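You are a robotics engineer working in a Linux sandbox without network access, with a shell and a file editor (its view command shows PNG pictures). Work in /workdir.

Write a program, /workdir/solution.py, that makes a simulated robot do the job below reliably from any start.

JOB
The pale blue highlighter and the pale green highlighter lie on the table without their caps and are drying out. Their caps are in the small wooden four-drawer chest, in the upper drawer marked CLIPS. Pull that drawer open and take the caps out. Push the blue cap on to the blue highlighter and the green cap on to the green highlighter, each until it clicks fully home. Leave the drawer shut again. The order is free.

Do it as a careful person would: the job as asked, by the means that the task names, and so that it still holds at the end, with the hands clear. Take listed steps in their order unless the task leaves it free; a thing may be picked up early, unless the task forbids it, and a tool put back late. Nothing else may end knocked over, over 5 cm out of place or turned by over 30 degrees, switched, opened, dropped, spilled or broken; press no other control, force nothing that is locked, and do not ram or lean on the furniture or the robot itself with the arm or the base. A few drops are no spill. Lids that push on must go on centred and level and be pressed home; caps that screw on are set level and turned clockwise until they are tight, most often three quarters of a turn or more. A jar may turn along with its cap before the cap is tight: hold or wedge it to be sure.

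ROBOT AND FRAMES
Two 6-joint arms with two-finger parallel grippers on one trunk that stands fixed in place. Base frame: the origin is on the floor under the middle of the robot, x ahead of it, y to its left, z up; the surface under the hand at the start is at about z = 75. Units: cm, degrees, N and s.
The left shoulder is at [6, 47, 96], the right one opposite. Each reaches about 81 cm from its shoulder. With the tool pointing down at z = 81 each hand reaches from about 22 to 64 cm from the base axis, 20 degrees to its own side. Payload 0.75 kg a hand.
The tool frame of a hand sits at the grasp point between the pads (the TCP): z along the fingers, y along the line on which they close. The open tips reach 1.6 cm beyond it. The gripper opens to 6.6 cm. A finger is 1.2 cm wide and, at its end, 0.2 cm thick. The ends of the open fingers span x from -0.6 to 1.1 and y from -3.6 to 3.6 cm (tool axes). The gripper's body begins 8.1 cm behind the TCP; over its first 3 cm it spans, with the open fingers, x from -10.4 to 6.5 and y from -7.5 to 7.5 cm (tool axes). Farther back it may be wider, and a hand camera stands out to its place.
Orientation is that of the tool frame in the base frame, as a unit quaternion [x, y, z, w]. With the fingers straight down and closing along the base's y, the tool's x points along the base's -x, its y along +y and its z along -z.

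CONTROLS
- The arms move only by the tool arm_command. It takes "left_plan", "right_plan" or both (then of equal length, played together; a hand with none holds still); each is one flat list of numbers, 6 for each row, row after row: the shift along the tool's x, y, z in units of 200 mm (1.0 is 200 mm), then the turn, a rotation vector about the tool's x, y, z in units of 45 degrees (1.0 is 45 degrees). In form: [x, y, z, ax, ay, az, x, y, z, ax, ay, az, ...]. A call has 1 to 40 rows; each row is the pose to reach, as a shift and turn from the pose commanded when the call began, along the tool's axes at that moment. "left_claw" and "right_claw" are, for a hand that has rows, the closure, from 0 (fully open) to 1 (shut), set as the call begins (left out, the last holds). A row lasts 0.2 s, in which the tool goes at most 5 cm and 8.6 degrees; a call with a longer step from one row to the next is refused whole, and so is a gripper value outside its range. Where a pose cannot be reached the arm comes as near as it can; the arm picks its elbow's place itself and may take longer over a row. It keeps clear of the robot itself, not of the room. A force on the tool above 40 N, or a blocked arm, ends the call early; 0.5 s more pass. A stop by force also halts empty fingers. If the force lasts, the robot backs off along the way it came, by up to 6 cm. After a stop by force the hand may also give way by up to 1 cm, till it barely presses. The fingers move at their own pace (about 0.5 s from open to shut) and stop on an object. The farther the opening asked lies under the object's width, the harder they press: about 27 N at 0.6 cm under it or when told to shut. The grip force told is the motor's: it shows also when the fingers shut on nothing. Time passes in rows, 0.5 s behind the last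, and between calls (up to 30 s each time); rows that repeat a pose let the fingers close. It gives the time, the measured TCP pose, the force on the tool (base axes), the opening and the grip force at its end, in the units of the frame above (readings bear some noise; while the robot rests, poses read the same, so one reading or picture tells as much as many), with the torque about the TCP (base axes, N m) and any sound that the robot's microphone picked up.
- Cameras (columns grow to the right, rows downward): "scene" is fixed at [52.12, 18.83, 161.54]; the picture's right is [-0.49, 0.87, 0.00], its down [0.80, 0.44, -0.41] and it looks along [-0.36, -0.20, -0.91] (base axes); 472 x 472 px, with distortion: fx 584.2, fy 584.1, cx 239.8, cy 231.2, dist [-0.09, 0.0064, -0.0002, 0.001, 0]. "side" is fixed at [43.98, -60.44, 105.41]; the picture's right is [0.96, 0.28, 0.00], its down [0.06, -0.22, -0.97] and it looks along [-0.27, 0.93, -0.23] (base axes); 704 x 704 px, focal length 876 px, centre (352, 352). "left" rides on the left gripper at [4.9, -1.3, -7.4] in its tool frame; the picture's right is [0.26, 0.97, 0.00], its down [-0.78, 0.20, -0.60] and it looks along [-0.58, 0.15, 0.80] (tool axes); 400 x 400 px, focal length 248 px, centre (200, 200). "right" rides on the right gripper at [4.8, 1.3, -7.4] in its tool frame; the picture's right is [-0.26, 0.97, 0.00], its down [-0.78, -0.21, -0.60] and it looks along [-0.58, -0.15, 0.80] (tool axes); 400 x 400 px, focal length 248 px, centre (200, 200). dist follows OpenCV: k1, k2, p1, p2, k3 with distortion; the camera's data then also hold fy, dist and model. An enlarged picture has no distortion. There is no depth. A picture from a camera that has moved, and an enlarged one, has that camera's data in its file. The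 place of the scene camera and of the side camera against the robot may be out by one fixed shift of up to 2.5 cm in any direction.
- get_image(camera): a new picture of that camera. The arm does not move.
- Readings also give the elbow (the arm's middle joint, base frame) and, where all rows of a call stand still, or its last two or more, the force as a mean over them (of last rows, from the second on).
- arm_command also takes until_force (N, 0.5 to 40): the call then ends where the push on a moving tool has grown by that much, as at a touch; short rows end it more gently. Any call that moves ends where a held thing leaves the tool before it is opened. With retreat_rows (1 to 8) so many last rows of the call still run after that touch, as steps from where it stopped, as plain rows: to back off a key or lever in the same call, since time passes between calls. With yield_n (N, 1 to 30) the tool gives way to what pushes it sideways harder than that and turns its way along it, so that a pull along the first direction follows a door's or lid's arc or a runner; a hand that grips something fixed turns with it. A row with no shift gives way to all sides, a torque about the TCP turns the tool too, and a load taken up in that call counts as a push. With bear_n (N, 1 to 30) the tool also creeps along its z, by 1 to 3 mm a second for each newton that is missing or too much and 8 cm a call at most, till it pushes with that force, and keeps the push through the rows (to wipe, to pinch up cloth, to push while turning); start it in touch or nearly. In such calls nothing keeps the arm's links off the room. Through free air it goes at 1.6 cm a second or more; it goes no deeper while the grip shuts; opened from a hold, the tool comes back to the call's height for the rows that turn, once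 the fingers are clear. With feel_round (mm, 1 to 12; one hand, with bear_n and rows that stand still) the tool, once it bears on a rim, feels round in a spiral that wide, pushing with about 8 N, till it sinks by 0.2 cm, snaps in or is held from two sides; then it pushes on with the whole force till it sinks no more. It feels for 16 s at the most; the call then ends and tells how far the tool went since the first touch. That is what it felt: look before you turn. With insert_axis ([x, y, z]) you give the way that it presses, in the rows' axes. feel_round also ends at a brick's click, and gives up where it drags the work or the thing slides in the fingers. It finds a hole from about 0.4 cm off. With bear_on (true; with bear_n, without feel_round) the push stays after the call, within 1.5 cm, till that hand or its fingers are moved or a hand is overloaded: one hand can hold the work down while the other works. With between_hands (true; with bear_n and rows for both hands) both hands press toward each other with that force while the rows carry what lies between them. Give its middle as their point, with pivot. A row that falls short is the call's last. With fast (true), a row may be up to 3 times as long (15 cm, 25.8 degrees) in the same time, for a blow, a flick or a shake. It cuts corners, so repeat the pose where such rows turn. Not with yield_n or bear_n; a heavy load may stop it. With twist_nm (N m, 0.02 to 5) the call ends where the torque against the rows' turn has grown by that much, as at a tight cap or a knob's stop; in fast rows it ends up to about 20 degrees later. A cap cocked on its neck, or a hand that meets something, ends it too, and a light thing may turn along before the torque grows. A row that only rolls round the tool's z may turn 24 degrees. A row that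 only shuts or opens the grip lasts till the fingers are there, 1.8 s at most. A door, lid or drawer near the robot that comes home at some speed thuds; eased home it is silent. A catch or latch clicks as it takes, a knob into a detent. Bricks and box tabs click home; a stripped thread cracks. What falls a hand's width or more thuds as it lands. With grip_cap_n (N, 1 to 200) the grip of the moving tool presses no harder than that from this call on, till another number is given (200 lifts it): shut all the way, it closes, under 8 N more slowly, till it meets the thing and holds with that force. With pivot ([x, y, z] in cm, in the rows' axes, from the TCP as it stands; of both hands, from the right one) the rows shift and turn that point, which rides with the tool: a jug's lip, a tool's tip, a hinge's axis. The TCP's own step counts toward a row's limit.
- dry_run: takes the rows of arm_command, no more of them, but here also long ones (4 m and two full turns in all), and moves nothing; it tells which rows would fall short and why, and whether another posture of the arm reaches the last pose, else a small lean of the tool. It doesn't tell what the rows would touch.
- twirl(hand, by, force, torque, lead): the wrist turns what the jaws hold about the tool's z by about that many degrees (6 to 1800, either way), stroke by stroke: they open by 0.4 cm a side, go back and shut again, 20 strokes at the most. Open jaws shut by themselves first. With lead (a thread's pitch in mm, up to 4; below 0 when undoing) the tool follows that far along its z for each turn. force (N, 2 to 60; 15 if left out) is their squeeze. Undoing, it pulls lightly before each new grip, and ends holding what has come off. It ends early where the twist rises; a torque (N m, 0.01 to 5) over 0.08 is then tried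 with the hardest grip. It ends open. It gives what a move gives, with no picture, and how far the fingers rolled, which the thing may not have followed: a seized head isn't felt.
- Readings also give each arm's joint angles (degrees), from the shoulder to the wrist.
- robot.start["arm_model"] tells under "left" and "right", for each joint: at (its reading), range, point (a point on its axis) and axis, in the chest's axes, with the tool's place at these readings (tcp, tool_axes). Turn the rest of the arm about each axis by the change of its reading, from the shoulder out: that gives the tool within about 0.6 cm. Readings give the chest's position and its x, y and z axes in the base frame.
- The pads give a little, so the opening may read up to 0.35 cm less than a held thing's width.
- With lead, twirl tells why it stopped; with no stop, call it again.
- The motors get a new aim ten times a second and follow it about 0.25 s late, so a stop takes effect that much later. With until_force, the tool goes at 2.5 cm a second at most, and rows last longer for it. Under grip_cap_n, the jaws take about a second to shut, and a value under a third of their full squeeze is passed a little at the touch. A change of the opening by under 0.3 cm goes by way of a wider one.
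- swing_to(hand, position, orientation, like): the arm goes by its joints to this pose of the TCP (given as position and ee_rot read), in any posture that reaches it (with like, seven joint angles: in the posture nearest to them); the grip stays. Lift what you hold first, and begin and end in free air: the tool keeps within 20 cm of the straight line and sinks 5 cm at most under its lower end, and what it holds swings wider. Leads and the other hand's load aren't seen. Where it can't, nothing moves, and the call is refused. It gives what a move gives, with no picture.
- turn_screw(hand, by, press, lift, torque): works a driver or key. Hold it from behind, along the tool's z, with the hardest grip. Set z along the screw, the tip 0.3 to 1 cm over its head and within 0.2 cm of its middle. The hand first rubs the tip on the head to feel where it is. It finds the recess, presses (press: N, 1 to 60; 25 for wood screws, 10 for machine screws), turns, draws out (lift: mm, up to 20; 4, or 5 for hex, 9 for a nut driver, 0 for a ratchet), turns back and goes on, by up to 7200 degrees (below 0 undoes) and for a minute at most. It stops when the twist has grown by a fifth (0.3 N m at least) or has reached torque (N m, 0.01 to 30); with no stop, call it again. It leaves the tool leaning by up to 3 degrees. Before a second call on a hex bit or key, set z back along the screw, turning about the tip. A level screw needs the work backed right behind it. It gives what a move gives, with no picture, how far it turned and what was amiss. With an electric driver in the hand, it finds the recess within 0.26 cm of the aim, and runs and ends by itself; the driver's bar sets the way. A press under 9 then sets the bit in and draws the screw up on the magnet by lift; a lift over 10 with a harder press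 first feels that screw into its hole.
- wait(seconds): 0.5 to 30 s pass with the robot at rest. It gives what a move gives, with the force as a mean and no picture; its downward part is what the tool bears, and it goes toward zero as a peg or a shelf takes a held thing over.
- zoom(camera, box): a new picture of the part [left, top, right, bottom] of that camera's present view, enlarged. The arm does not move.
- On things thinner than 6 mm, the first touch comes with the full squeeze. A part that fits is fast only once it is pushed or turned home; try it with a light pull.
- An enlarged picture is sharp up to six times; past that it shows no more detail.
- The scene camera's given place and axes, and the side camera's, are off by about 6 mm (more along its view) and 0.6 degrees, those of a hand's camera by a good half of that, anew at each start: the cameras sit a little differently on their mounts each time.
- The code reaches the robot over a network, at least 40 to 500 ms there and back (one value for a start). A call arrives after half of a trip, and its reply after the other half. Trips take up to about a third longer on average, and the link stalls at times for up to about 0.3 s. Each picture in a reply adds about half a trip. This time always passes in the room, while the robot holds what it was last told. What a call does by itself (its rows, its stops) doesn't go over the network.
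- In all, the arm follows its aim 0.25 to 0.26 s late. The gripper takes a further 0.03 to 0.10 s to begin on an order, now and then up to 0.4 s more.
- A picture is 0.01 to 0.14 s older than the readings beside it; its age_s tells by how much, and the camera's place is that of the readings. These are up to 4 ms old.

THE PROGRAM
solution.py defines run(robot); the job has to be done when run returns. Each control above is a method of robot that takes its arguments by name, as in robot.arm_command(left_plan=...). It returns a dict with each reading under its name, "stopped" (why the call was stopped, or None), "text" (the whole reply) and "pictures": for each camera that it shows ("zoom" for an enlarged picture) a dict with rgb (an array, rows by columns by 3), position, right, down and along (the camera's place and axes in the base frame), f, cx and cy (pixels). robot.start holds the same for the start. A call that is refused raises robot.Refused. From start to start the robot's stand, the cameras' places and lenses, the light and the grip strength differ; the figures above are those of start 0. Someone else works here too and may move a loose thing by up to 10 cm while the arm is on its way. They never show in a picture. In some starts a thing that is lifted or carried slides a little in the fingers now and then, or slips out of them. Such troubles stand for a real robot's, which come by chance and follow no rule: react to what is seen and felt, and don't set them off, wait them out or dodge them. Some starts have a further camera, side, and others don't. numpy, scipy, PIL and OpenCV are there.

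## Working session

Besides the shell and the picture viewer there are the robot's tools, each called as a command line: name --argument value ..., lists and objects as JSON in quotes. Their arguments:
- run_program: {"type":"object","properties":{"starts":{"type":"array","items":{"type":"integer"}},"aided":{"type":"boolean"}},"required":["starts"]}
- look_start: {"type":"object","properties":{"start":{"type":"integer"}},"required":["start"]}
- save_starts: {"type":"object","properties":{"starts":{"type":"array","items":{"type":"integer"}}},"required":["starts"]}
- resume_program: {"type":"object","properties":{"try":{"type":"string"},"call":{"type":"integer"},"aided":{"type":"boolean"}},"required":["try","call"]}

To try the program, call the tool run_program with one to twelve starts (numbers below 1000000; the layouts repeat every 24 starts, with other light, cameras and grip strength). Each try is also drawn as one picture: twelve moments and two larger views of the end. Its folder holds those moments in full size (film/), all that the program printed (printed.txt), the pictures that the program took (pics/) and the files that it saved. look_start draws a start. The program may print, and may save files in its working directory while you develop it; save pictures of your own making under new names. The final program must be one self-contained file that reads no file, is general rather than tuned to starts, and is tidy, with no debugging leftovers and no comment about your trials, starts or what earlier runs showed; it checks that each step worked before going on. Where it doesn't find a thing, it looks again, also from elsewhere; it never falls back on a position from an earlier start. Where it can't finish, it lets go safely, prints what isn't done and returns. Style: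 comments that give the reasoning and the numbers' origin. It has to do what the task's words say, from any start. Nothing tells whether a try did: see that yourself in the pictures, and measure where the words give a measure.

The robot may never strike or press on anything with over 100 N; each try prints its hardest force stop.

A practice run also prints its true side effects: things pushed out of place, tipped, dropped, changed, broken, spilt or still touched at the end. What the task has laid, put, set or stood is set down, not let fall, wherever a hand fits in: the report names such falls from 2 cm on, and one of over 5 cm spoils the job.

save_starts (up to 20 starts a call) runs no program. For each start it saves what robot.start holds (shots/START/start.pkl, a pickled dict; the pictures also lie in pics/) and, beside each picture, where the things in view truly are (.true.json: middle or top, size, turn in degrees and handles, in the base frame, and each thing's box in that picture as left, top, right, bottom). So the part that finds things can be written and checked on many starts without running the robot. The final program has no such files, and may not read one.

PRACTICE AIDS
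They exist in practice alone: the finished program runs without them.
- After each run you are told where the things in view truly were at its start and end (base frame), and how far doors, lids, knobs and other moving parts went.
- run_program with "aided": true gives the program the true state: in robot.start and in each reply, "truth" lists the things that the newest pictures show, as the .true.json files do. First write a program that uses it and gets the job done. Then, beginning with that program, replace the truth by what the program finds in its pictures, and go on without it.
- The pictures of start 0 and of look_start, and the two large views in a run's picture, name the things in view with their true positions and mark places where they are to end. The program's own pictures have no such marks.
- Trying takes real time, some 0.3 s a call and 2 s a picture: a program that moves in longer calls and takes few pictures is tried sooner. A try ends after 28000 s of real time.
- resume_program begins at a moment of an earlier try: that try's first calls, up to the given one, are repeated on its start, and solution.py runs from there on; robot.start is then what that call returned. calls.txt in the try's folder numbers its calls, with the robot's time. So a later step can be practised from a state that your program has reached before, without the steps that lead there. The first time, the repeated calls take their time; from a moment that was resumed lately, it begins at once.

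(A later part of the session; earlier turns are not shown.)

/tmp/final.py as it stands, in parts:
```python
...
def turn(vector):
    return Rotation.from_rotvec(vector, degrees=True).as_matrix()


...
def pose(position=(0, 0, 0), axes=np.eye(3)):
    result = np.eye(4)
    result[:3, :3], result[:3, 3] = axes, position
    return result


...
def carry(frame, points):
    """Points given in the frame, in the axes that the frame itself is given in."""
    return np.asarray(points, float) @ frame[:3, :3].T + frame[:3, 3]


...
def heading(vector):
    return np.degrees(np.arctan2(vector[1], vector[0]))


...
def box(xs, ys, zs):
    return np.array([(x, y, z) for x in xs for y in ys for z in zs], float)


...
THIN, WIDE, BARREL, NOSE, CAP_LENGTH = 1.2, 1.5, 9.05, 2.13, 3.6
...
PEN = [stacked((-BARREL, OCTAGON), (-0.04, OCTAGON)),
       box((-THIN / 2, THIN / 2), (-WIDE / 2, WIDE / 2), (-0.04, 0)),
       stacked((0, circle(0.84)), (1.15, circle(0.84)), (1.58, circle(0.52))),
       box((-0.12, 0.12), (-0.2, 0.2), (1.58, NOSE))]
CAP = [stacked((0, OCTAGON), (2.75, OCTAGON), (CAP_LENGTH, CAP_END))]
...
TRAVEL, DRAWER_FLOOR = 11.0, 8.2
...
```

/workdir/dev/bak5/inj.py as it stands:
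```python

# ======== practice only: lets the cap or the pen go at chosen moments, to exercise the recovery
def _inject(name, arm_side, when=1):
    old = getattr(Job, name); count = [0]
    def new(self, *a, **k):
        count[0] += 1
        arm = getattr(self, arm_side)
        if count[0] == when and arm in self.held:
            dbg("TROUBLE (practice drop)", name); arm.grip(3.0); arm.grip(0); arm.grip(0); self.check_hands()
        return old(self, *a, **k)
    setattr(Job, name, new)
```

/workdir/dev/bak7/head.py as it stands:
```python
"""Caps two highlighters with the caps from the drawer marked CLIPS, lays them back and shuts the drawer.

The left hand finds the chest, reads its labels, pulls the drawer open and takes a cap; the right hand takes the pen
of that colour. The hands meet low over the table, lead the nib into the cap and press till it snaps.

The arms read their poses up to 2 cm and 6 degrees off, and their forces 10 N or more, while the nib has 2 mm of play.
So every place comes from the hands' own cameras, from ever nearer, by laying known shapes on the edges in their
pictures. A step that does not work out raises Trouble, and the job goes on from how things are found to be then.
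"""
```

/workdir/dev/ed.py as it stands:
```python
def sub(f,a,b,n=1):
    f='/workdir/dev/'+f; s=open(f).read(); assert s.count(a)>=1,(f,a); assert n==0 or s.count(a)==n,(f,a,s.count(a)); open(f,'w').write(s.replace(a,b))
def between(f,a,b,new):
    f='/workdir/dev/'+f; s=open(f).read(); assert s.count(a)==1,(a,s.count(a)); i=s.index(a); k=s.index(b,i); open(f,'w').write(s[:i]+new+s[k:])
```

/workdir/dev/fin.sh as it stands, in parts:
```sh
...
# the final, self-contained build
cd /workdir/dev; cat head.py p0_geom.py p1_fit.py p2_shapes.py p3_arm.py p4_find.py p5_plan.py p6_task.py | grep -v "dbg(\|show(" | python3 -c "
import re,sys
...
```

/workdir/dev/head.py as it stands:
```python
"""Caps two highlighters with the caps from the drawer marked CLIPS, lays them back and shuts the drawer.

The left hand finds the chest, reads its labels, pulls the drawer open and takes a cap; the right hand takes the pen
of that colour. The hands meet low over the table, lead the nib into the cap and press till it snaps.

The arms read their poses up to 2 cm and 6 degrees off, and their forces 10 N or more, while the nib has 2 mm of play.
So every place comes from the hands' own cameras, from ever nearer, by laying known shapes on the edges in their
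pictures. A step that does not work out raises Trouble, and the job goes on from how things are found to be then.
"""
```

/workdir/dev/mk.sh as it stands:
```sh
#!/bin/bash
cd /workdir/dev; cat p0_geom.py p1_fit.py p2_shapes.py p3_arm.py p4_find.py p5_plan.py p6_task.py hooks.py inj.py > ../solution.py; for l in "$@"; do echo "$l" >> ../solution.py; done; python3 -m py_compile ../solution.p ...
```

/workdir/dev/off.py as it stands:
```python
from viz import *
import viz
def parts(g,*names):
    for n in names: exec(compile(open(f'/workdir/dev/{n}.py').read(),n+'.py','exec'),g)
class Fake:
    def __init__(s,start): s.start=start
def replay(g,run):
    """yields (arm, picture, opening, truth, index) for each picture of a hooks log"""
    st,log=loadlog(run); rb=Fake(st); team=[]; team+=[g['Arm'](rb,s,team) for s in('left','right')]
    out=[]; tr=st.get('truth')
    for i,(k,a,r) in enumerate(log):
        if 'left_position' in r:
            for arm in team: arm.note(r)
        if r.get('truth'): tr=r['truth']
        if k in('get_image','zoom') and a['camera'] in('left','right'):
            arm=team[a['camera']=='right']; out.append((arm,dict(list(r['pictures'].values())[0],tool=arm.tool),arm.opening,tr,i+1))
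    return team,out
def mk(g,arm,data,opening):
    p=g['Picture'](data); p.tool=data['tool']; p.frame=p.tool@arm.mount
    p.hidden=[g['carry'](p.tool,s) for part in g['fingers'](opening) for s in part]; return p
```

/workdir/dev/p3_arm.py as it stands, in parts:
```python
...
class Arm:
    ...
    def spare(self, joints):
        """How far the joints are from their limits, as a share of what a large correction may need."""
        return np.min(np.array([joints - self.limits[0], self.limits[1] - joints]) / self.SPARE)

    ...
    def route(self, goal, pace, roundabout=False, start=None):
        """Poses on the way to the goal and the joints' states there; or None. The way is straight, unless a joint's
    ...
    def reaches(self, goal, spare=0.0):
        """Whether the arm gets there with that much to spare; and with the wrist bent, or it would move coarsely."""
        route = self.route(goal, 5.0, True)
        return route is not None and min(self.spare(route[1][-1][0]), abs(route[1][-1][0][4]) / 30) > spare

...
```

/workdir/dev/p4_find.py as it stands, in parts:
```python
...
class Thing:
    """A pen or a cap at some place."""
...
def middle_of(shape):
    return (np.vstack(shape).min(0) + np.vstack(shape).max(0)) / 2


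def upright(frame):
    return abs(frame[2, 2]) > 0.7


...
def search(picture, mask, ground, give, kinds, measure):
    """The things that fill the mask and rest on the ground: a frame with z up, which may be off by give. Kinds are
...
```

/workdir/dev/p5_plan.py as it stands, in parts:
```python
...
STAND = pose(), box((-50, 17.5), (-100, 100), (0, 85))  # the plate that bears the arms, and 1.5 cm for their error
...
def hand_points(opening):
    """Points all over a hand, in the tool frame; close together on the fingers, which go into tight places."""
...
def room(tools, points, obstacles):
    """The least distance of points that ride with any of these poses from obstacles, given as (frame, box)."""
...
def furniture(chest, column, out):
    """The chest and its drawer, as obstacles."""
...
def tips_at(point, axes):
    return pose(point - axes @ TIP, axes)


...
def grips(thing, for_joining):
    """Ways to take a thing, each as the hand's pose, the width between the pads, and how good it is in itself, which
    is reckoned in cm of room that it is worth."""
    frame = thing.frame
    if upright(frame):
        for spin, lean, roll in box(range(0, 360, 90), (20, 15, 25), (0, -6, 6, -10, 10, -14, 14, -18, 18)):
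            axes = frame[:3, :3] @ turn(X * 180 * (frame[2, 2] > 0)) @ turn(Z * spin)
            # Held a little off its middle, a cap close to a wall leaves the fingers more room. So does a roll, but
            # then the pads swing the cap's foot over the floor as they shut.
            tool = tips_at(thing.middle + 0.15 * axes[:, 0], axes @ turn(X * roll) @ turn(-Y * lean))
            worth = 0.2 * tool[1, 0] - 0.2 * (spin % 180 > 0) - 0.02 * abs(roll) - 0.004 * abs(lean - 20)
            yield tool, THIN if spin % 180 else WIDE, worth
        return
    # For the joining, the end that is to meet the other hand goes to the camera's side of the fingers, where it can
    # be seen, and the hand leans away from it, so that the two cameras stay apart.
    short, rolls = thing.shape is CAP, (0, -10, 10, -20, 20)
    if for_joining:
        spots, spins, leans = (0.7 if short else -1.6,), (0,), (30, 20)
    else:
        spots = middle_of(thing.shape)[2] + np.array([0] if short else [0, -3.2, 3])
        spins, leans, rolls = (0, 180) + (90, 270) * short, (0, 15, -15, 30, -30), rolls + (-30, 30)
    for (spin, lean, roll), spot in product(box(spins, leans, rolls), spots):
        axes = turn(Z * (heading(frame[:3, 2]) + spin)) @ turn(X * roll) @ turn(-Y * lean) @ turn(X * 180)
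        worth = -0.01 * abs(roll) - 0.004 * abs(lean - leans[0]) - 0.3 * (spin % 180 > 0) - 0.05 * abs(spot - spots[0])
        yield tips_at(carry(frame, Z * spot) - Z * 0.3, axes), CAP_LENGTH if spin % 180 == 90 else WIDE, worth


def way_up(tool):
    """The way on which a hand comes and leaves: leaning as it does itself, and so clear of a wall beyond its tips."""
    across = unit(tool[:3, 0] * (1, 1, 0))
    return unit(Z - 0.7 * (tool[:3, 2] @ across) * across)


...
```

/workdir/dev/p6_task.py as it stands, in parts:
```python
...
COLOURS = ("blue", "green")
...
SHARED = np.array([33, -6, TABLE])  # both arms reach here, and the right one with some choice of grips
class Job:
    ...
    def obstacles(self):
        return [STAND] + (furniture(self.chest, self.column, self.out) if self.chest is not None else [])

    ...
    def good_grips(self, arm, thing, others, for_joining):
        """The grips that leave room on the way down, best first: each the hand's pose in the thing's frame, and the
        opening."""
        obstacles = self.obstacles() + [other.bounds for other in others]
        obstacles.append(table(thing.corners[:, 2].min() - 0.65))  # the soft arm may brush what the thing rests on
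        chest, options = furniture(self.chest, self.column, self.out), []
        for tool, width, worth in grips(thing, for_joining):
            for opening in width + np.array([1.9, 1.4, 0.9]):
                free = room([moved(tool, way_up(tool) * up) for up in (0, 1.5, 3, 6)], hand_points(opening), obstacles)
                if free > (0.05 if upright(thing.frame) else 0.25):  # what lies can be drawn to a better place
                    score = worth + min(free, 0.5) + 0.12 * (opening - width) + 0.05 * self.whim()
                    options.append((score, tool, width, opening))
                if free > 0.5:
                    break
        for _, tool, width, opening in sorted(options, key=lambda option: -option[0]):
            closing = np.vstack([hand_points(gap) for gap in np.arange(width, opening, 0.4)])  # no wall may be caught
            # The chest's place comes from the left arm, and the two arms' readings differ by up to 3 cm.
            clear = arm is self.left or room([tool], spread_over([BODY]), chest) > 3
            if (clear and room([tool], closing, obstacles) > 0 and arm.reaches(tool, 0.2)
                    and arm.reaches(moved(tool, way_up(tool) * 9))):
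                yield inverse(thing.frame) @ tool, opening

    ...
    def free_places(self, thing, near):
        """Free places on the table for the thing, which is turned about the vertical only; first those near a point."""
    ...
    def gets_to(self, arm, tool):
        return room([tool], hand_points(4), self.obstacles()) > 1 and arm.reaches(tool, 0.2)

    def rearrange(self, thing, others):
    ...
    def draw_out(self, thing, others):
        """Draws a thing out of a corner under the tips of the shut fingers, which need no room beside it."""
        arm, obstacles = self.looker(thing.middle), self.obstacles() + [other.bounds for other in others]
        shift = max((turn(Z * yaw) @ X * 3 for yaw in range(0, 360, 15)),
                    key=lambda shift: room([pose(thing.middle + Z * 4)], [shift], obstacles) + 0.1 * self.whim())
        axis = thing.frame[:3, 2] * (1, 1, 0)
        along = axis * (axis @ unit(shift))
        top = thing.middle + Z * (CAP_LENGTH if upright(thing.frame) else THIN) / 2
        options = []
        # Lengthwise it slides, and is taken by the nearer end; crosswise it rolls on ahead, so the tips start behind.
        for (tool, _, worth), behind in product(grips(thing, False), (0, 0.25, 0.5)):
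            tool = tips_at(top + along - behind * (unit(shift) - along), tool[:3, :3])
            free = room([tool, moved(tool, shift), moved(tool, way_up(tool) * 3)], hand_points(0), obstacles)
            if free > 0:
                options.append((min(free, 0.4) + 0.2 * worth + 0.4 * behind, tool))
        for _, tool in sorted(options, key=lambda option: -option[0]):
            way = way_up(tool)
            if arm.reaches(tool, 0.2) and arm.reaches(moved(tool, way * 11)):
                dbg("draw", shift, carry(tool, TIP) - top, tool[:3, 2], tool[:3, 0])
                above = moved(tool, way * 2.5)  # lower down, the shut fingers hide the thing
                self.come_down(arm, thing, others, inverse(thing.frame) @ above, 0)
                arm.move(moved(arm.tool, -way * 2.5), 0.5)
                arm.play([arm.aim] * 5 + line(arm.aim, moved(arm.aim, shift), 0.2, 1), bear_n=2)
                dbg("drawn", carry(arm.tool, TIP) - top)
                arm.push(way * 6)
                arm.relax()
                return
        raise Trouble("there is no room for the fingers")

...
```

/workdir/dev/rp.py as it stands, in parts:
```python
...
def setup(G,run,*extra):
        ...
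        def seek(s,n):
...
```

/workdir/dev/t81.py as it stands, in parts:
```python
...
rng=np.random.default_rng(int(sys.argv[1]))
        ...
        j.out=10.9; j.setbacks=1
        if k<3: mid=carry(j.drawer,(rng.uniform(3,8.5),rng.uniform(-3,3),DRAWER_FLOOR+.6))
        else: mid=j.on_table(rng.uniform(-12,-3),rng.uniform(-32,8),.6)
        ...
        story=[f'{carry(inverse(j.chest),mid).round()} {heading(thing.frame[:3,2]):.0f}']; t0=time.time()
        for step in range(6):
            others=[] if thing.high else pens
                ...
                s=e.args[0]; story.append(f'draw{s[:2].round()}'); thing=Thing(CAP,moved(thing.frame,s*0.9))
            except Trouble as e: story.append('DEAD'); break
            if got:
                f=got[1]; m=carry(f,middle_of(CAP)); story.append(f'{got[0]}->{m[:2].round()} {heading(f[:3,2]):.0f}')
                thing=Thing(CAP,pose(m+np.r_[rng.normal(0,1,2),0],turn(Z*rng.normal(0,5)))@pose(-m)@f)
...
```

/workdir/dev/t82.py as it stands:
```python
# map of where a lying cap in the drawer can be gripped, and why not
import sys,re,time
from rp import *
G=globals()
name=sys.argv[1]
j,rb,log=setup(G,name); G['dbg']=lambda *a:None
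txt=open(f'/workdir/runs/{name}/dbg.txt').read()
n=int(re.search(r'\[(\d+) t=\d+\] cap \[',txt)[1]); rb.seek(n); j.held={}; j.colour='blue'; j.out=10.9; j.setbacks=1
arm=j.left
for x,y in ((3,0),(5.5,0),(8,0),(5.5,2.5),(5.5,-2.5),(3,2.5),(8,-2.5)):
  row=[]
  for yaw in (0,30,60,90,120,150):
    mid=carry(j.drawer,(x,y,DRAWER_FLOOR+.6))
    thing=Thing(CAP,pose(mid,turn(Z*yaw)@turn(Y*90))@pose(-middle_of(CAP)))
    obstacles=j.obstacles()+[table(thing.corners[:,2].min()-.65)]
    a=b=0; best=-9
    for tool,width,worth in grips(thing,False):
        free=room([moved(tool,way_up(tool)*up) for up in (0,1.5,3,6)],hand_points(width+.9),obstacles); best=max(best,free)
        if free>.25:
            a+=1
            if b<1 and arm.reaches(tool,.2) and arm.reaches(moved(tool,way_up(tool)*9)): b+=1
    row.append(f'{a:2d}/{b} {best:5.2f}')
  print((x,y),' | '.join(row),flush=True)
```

```bash
cd /workdir/dev && python3 - <<'E'
from ed import *
between('p5_plan.py','    if for_joining:\n','\n\ndef way_up','''    if for_joining:
        spots, spins, leans = (0.7 if short else -1.6,), (0,), (30, 20)
    else:
        spots = middle_of(thing.shape)[2] + np.array([0] if short else [0, -3.2, 3])
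        spins, leans, rolls = (0, 180), (0, 15, -15, 30, -30), rolls + (-30, 30)
        if short:  # in the drawer the hand must keep square; it takes a cap by its ends, or askew for the pads to turn
            spins = [spin + skew for spin in spins for skew in (0, 90, -15, 15, -30, 30)]
    for (spin, lean, roll), spot in product(box(spins, leans, rolls), spots):
        axes = turn(Z * (heading(frame[:3, 2]) + spin)) @ turn(X * roll) @ turn(-Y * lean) @ turn(X * 180)
        sine, cosine = np.abs(turn(Z * spin)[[1, 0], 0])
        width = CAP_LENGTH if cosine < 0.5 else (WIDE + 1.2 * sine) / cosine  # a finger is 1.2 cm wide
        worth = -0.01 * abs(roll) - 0.004 * abs(lean - leans[0]) - 0.4 * sine - 0.05 * abs(spot - spots[0])
        yield tips_at(carry(frame, Z * spot) - Z * 0.3, axes), width, worth
''')
sub('t82.py','((3,0),(5.5,0),(8,0),(5.5,2.5),(5.5,-2.5),(3,2.5),(8,-2.5))','((3.5,0),(5.5,0),(8,0),(5.5,2.5),(5.5,-2.5),(8,2.5),(8,-2.5))')
sub('t82.py','(0,30,60,90,120,150)','(10,35,60,85,110,135,160)')
E
(python3 t82.py 037_start203 > /tmp/c.txt 2>&1 &); time python3 t82.py 038_start214; sleep 20; cat /tmp/c.txt
```

```text
(3.5, 0)  2/1  0.35 |  0/0 -0.12 |  0/0 -0.23 |  0/0  0.17 |  0/0 -0.25 |  0/0 -0.08 |  2/1  0.35
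(5.5, 0)  5/1  0.64 |  0/0  0.08 |  1/1  0.36 |  2/1  0.27 |  2/1  0.29 |  1/1  0.25 |  5/1  0.64
(8, 0)  3/1  0.61 |  0/0  0.19 |  7/1  0.44 | 10/1  0.47 |  6/1  0.46 |  0/0  0.23 |  2/1  0.61
(5.5, 2.5)  3/1  0.37 |  0/0  0.21 |  1/1  0.36 |  1/1  0.27 |  0/0  0.11 |  0/0 -0.05 |  2/1  0.31
(5.5, -2.5)  0/0  0.22 |  0/0 -0.11 |  0/0  0.18 |  1/1  0.27 |  1/1  0.29 |  0/0  0.10 |  1/1  0.35
(8, 2.5)  2/1  0.35 |  1/1  0.39 |  4/1  0.39 |  3/1  0.47 |  1/1  0.39 |  0/0  0.00 |  0/0  0.05
(8, -2.5)  0/0  0.22 |  0/0  0.19 |  4/1  0.40 |  4/1  0.47 |  3/1  0.33 |  1/0  0.30 |  1/1  0.36
(3.5, 0)  1/1  0.34 |  1/1  0.79 |  0/0 -0.28 |  0/0  0.01 |  0/0 -0.17 |  0/0 -0.23 |  1/1  0.34
(5.5, 0)  7/1  0.72 |  4/1  0.75 |  2/1  0.36 |  7/1  0.70 |  6/1  0.68 |  1/1  0.43 |  5/1  0.68
(8, 0)  4/1  0.56 |  4/1  0.54 |  3/1  0.41 |  6/1  0.43 |  6/1  0.48 |  3/1  0.45 |  3/1  0.48
(5.5, 2.5)  2/1  0.28 |  0/0  0.11 |  1/1  0.30 |  3/1  0.55 |  2/1  0.68 |  0/0  0.20 |  0/0  0.10
(5.5, -2.5)  1/1  0.29 |  0/0  0.14 |  1/1  0.36 |  3/1  0.38 |  3/1  0.65 |  0/0  0.14 |  1/1  0.29
(8, 2.5)  1/1  0.27 |  0/0  0.18 |  1/1  0.31 |  4/1  0.43 |  3/1  0.38 |  0/0  0.21 |  0/0  0.06
(8, -2.5)  0/0  0.10 |  0/0  0.06 |  1/1  0.33 |  3/1  0.39 |  3/0  0.48 |  0/0  0.18 |  1/1  0.34
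real	0m54.195s
user	0m53.964s
sys	0m0.092s
```

```bash
cd /workdir/dev && python3 - <<'E'
from ed import *
sub('p6_task.py','''        chest, options = furniture(self.chest, self.column, self.out), []
''','''        chest, options = furniture(self.chest, self.column, self.out), []
        least = 0.05 if upright(thing.frame) or self.setbacks > 1 else 0.25  # what lies can be drawn to a better place
''')
sub('p6_task.py','''                if free > (0.05 if upright(thing.frame) else 0.25):  # what lies can be drawn to a better place
''','''                if free > least:
''')
sub('p6_task.py','''                if free > 0.5:
                    break
''','''                if not -0.5 < free < 0.5:  # enough; or more lacks than the narrowest opening would gain
                    break
''')
sub('p6_task.py','''        shift = max((turn(Z * yaw) @ X * 3 for yaw in range(0, 360, 15)),
''','''        shift = max((turn(Z * yaw) @ X * far for yaw, far in product(range(0, 360, 15), (1.5, 3))),
''')
sub('t81.py',"except Trouble as e: story.append('DEAD'); break","""except Trouble as e:
                story.append('DEAD'); j.setbacks+=1
                if j.setbacks>3: break""")
sub('t81.py','if k<3: mid=carry(j.drawer,(rng.uniform(3,8.5),rng.uniform(-3,3),','if k<4: mid=carry(j.drawer,(rng.uniform(5,9),rng.uniform(-3.6,3.6),')
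sub('t81.py','for step in range(6)','for step in range(8)')
E
(timeout 570 python3 t81.py 1 037_start200 037_start202 037_start201 > /tmp/c.txt 2>&1 &) ; timeout 570 python3 t81.py 2 037_start203 037_start204 038_start214 > /tmp/d.txt 2>&1; sleep 3; cat /tmp/c.txt /tmp/d.txt
```

```text
037_start200 chest [38. 11.] [array([ 43., -14.]), array([ 32., -14.])]
   [-4. -3.  9.] 52 | left->[29. 31.] -128 | left->[30. -2.] 114 | TAKE (27s)
   [-6. -4.  9.] -166 | draw[ 0. -1.] | left->[29. 31.] 74 | left->[27. -5.] 101 | TAKE (39s)
   [-5. -8.  9.] -90 | left->[27. 28.] 120 | left->[27. -5.] 95 | TAKE (36s)
   [-5. -9.  9.] -11 | left->[29. 31.] -71 | left->[30. -2.] 104 | TAKE (27s)
   [-12. -11.   0.] 165 | left->[27. -5.] 75 | right->[30. -2.] 99 | TAKE (12s)
   [ -7. -12.   0.] -89 | right->[27. -8.] 91 | TAKE (8s)
037_start202 chest [39. 22.] [array([32., -5.]), array([42., -5.])]
   [-3. -8.  9.] -71 | left->[27. 40.] 169 | left->[37.  1.] 73 | TAKE (17s)
   [ -5. -10.   9.] -128 | draw[0. 3.] | draw[-1.  1.] | left->[30. 40.] 52 | left->[29. 10.] 83 | TAKE (56s)
   [-2. -9.  9.] 174 | left->[27. 40.] 84 | left->[38. -2.] 87 | TAKE (17s)
   [-3. -3.  9.] -122 | draw[-2. -2.] | left->[30. 40.] 118 | left->[37.  1.] 80 | TAKE (28s)
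   [-11. -17.   1.] 114 | TAKE (0s)
   [ -6. -25.   1.] 143 | TAKE (0s)
037_start201 chest [36. 17.] [array([33., -9.]), array([43., -9.])]
   [-6. -8.  9.] 152 | draw[2. 3.] | left->[26. 37.] -88 | left->[32.  2.] 92 | TAKE (34s)
   [-2. -5.  9.] -68 | draw[-3. -2.] | left->[26. -5.] -158 | right->[ 38. -13.] 77 | TAKE (32s)
   [-6. -8.  9.] -85 | left->[24. 28.] -175 | left->[28. -1.] 95 | TAKE (24s)
   [-4. -4.  9.] -98 | left->[26. -8.] 82 | TAKE (8s)
   [-11. -24.  -0.] 102 | TAKE (0s)
   [ -9. -19.   0.] -152 | right->[ 38. -10.] 88 | TAKE (8s)
037_start203 chest [32. 17.] [array([38., -9.]), array([28., -9.])]
   [-5. -8.  9.] -67 | draw[-0.  1.] | draw[1. 1.] | left->[23. 37.] 83 | left->[22. -8.] 119 | TAKE (139s)
   [-3. -6.  9.] 54 | draw[-1. -0.] | draw[-1.  1.] | draw[ 1. -1.] | draw[-1.  1.] | draw[ 1. -1.] | draw[-1.  1.] | draw[ 1. -1.] | draw[-1.  1.] (138s)
   [-4. -5.  9.] 152 | draw[-1. -1.] | draw[-1. -1.] | draw[1. 1.] | draw[-1. -1.] | draw[1. 1.] | draw[-1. -1.] | draw[1. 1.] | draw[-1. -1.] (252s)
```

```bash
cd /workdir/dev; pkill -f t81.py; cat > t84.py <<'E'
import sys,re,time
from rp import *
G=globals()
name='037_start203'
j,rb,log=setup(G,name); G['dbg']=lambda *a:None
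txt=open(f'/workdir/runs/{name}/dbg.txt').read()
n=int(re.search(r'\[(\d+) t=\d+\] cap \[',txt)[1]); rb.seek(n); j.held={}; j.colour='blue'; j.out=10.9; j.setbacks=1
pens=[(np.array(m[1].split(),float),np.array(m[2].split(),float)) for m in re.finditer(r'table right 4 False \[(.*?)\] \[(.*?)\]',txt)][:2]
j.pens=dict(zip(COLOURS,[Thing(PEN,pose(p,turn(Z*heading(a))@turn(Y*90))@pose(-middle_of(PEN))) for p,a in pens])); j.others=[]
for yaw in (54,152):
    mid=carry(j.drawer,(6.3,0,DRAWER_FLOOR+.6))
    thing=Thing(CAP,pose(mid,turn(Z*yaw)@turn(Y*90))@pose(-middle_of(CAP)))
    t0=time.time(); holds=list(islice(j.good_grips(j.left,thing,[],False),20)); t1=time.time()
    places=list(j.free_places(thing,SHARED)); t2=time.time()
    print(yaw,'holds',len(holds),[( (thing.frame@g)[:3,0].round(1),(thing.frame@g)[:3,2].round(1)) for g,o in holds[:4]],'places',len(places),round(t1-t0),round(t2-t1))
    ok=[]; r=0
    for p in places[::3]:
        for g,o in holds[:3]:
            if room([p.frame@g],hand_points(4),j.obstacles())>1:
                r+=1
                if j.left.reaches(p.frame@g,.2): ok.append((p.middle[:2].round().tolist(),round(heading(p.frame[:3,2])))); break
    print(' room ok',r,'reach ok',len(ok),ok[:12],round(time.time()-t2))
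E
timeout 400 python3 t84.py
```

```text
54 holds 3 [(array([0.1, 1. , 0. ]), array([ 0., -0., -1.])), (array([0.8, 0.6, 0. ]), array([ 0.1, -0.1, -1. ])), (array([-0.1, -1. , -0.3]), array([ 0. ,  0.3, -1. ]))] places 530 2 0
 room ok 250 reach ok 0 [] 12
152 holds 2 [(array([1. , 0. , 0.3]), array([ 0.3,  0. , -1. ])), (array([1. , 0. , 0.3]), array([ 0.3,  0. , -1. ]))] places 530 2 0
 room ok 106 reach ok 0 [] 5
```

```bash
cd /workdir/dev && cat >> t84.py <<'E'
    rows={}
    for p in places:
        if p.middle[1]<-12: continue
        for g,o in holds[:3]:
            rm=room([p.frame@g],hand_points(4),j.obstacles())
            if rm>0.3:
                rt=j.left.route(p.frame@g,5.,True)
                s=-9 if rt is None else min(j.left.spare(rt[1][-1][0]),abs(rt[1][-1][0][4])/30)
                k=tuple(p.middle[:2].round().tolist()); rows[k]=max(rows.get(k,(-9,0)),(round(float(s),2),round(float(rm),1)))
    print(' ',sorted(rows.items(),key=lambda e:e[0][1]))
E
timeout 500 python3 t84.py
```

```text
54 holds 3 [(array([0.1, 1. , 0. ]), array([ 0., -0., -1.])), (array([0.8, 0.6, 0. ]), array([ 0.1, -0.1, -1. ])), (array([-0.1, -1. , -0.3]), array([ 0. ,  0.3, -1. ]))] places 530 2 0
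 room ok 250 reach ok 0 [] 12
  [((23.0, -11.0), (-9.0, 0.9)), ((22.0, -8.0), (0.11, 0.8)), ((22.0, -5.0), (0.22, 0.7)), ((33.0, -4.0), (-9.0, 0.4)), ((22.0, -2.0), (0.31, 0.5)), ((23.0, 31.0), (0.74, 0.4)), ((23.0, 34.0), (0.84, 0.8)), ((23.0, 37.0), (0.73, 0.7))]
152 holds 2 [(array([1. , 0. , 0.3]), array([ 0.3,  0. , -1. ])), (array([1. , 0. , 0.3]), array([ 0.3,  0. , -1. ]))] places 530 2 1
 room ok 106 reach ok 0 [] 5
  [((43.0, -10.0), (-9.0, 8.3)), ((33.0, -4.0), (-9.0, 2.3)), ((33.0, -1.0), (-9.0, 1.3)), ((23.0, 28.0), (0.8, 0.4)), ((23.0, 37.0), (0.83, 0.4))]
```

```bash
cd /workdir/dev && python3 - <<'E'
from ed import *
sub('p6_task.py','''        return room([tool], hand_points(4), self.obstacles()) > 1 and arm.reaches(tool, 0.2)
''','''        """Whether the hand can set something down at that pose. The stand's box has a margin of its own."""
        points, chest = hand_points(4), furniture(self.chest, self.column, self.out)
        return room([tool], points, chest) > 1 and room([tool], points, [STAND]) > 0.3 and arm.reaches(tool, 0.2)
''')
E
mkdir -p bak8 && cp head.py p?_*.py bak8/
(timeout 500 python3 t81.py 5 037_start201 037_start204 > /tmp/c.txt 2>&1 &) ; timeout 500 python3 t81.py 2 037_start203 > /tmp/d.txt 2>&1; sleep 3; cat /tmp/c.txt /tmp/d.txt; cat /workdir/runs/038_start21*/case.txt | tr '\n' ';'; echo; for d in /workdir/runs/038_*; do echo "$(basename $d) $(cat $d/case.txt)"; done
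```

```text
037_start201 chest [36. 17.] [array([33., -9.]), array([43., -9.])]
   [-3. -4.  9.] -174 | draw[-2. -2.] | left->[26. -8.] 96 | TAKE (24s)
   [-4. -9.  9.] 18 | draw[-1.  3.] | left->[26. -5.] 108 | TAKE (18s)
   [-4. -3.  9.] -37 | draw[-0. -3.] | left->[26. -5.] 83 | right->[ 38. -13.] 77 | TAKE (23s)
   [-5. -3.  9.] 23 | left->[ 27. -14.] -157 | TAKE (10s)
   [-4.  3.  2.] 7 | left->[24. 31.] 97 | left->[28. -1.] 96 | TAKE (39s)
   [ -5. -19.   1.] 54 | left->[26. -5.] 84 | TAKE (8s)
037_start204 chest [44. 18.] [array([39., -8.]), array([49., -9.])]
   [-5. -7.  9.] -72 | left->[34. -3.] 78 | TAKE (6s)
   [-6. -3.  9.] 31 | draw[ 1. -3.] | left->[34. -3.] 91 | TAKE (13s)
   [-4. -3.  9.] -160 | draw[-1. -3.] | left->[32. -6.] 110 | TAKE (13s)
   [-3. -6.  9.] 80 | left->[32. -6.] 80 | TAKE (4s)
   [ -6. -17.   1.] -73 | right->[32. -9.] 107 | TAKE (8s)
   [-9. -3.  1.] -139 | left->[32. -6.] 101 | TAKE (5s)
037_start203 chest [32. 17.] [array([38., -9.]), array([28., -9.])]
   [-5. -8.  9.] -67 | draw[-0.  1.] | draw[1. 1.] | left->[23. 37.] 83 | left->[22. -8.] 119 | TAKE (162s)
   [-3. -6.  9.] 54 | left->[23. 37.] 174 | left->[22.  4.] 116 | left->[22. -8.] 113 | TAKE (60s)
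   [-4. -3.  9.] -81 | left->[23. 37.] 69 | left->[22. -5.] 109 | TAKE (35s)
   [-5. -3.  9.] -115 | draw[-0. -3.] | draw[ 1. -1.] | left->[22. -5.] 95 | TAKE (70s)
   [-7. -8.  0.] -50 | draw[-0. -3.] | draw[-0. -2.] | left->[24.  1.] -20 | left->[22. -2.] 49 | right->[ 34. -19.] 77 | TAKE (52s)
   [-11. -30.  -0.] -107 | right->[33. -1.] 103 | TAKE (11s)
_inject("greet","left")_drop_on_lift(1,3)_inject("greet","right",2)_drop_on_lift(1,2)_drop_on_lift(2,5)_drop_on_lift(1,5)_drop_on_lift(2,3)_inject("lay_back","right")_inject("press_home","right")_inject("press_home","left")
038_start210 _inject("greet","left")
038_start211 _drop_on_lift(1,3)
038_start212 _inject("greet","right",2)
038_start213 _drop_on_lift(1,2)
038_start214 _drop_on_lift(2,5)
038_start215 _drop_on_lift(1,5)
038_start216 _drop_on_lift(2,3)
038_start217 _inject("lay_back","right")
038_start218 _inject("press_home","right")
038_start219 _inject("press_home","left")
```

```bash
cd /workdir && rm -f /tmp/case_* && dev/mk.sh '_cases("r39", ["_inject(\"greet\",\"left\")", "_drop_on_lift(2,5)", "_drop_on_lift(1,5)", "_drop_on_lift(1,4)", "_drop_on_lift(1,6)", "_inject(\"greet\",\"left\")", "_inject(\"meet\",\"left\")", "_inject(\"greet\",\"right\")"])' && tail -2 solution.py && df -h /workdir | tail -1
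```

```text
2111 ../solution.py
    Spy.__init__ = init
_cases("r39", ["_inject(\"greet\",\"left\")", "_drop_on_lift(2,5)", "_drop_on_lift(1,5)", "_drop_on_lift(1,4)", "_drop_on_lift(1,6)", "_inject(\"greet\",\"left\")", "_inject(\"meet\",\"left\")", "_inject(\"greet\",\"right\")"])
/dev/vda        252G   12G   70G  15% /
```

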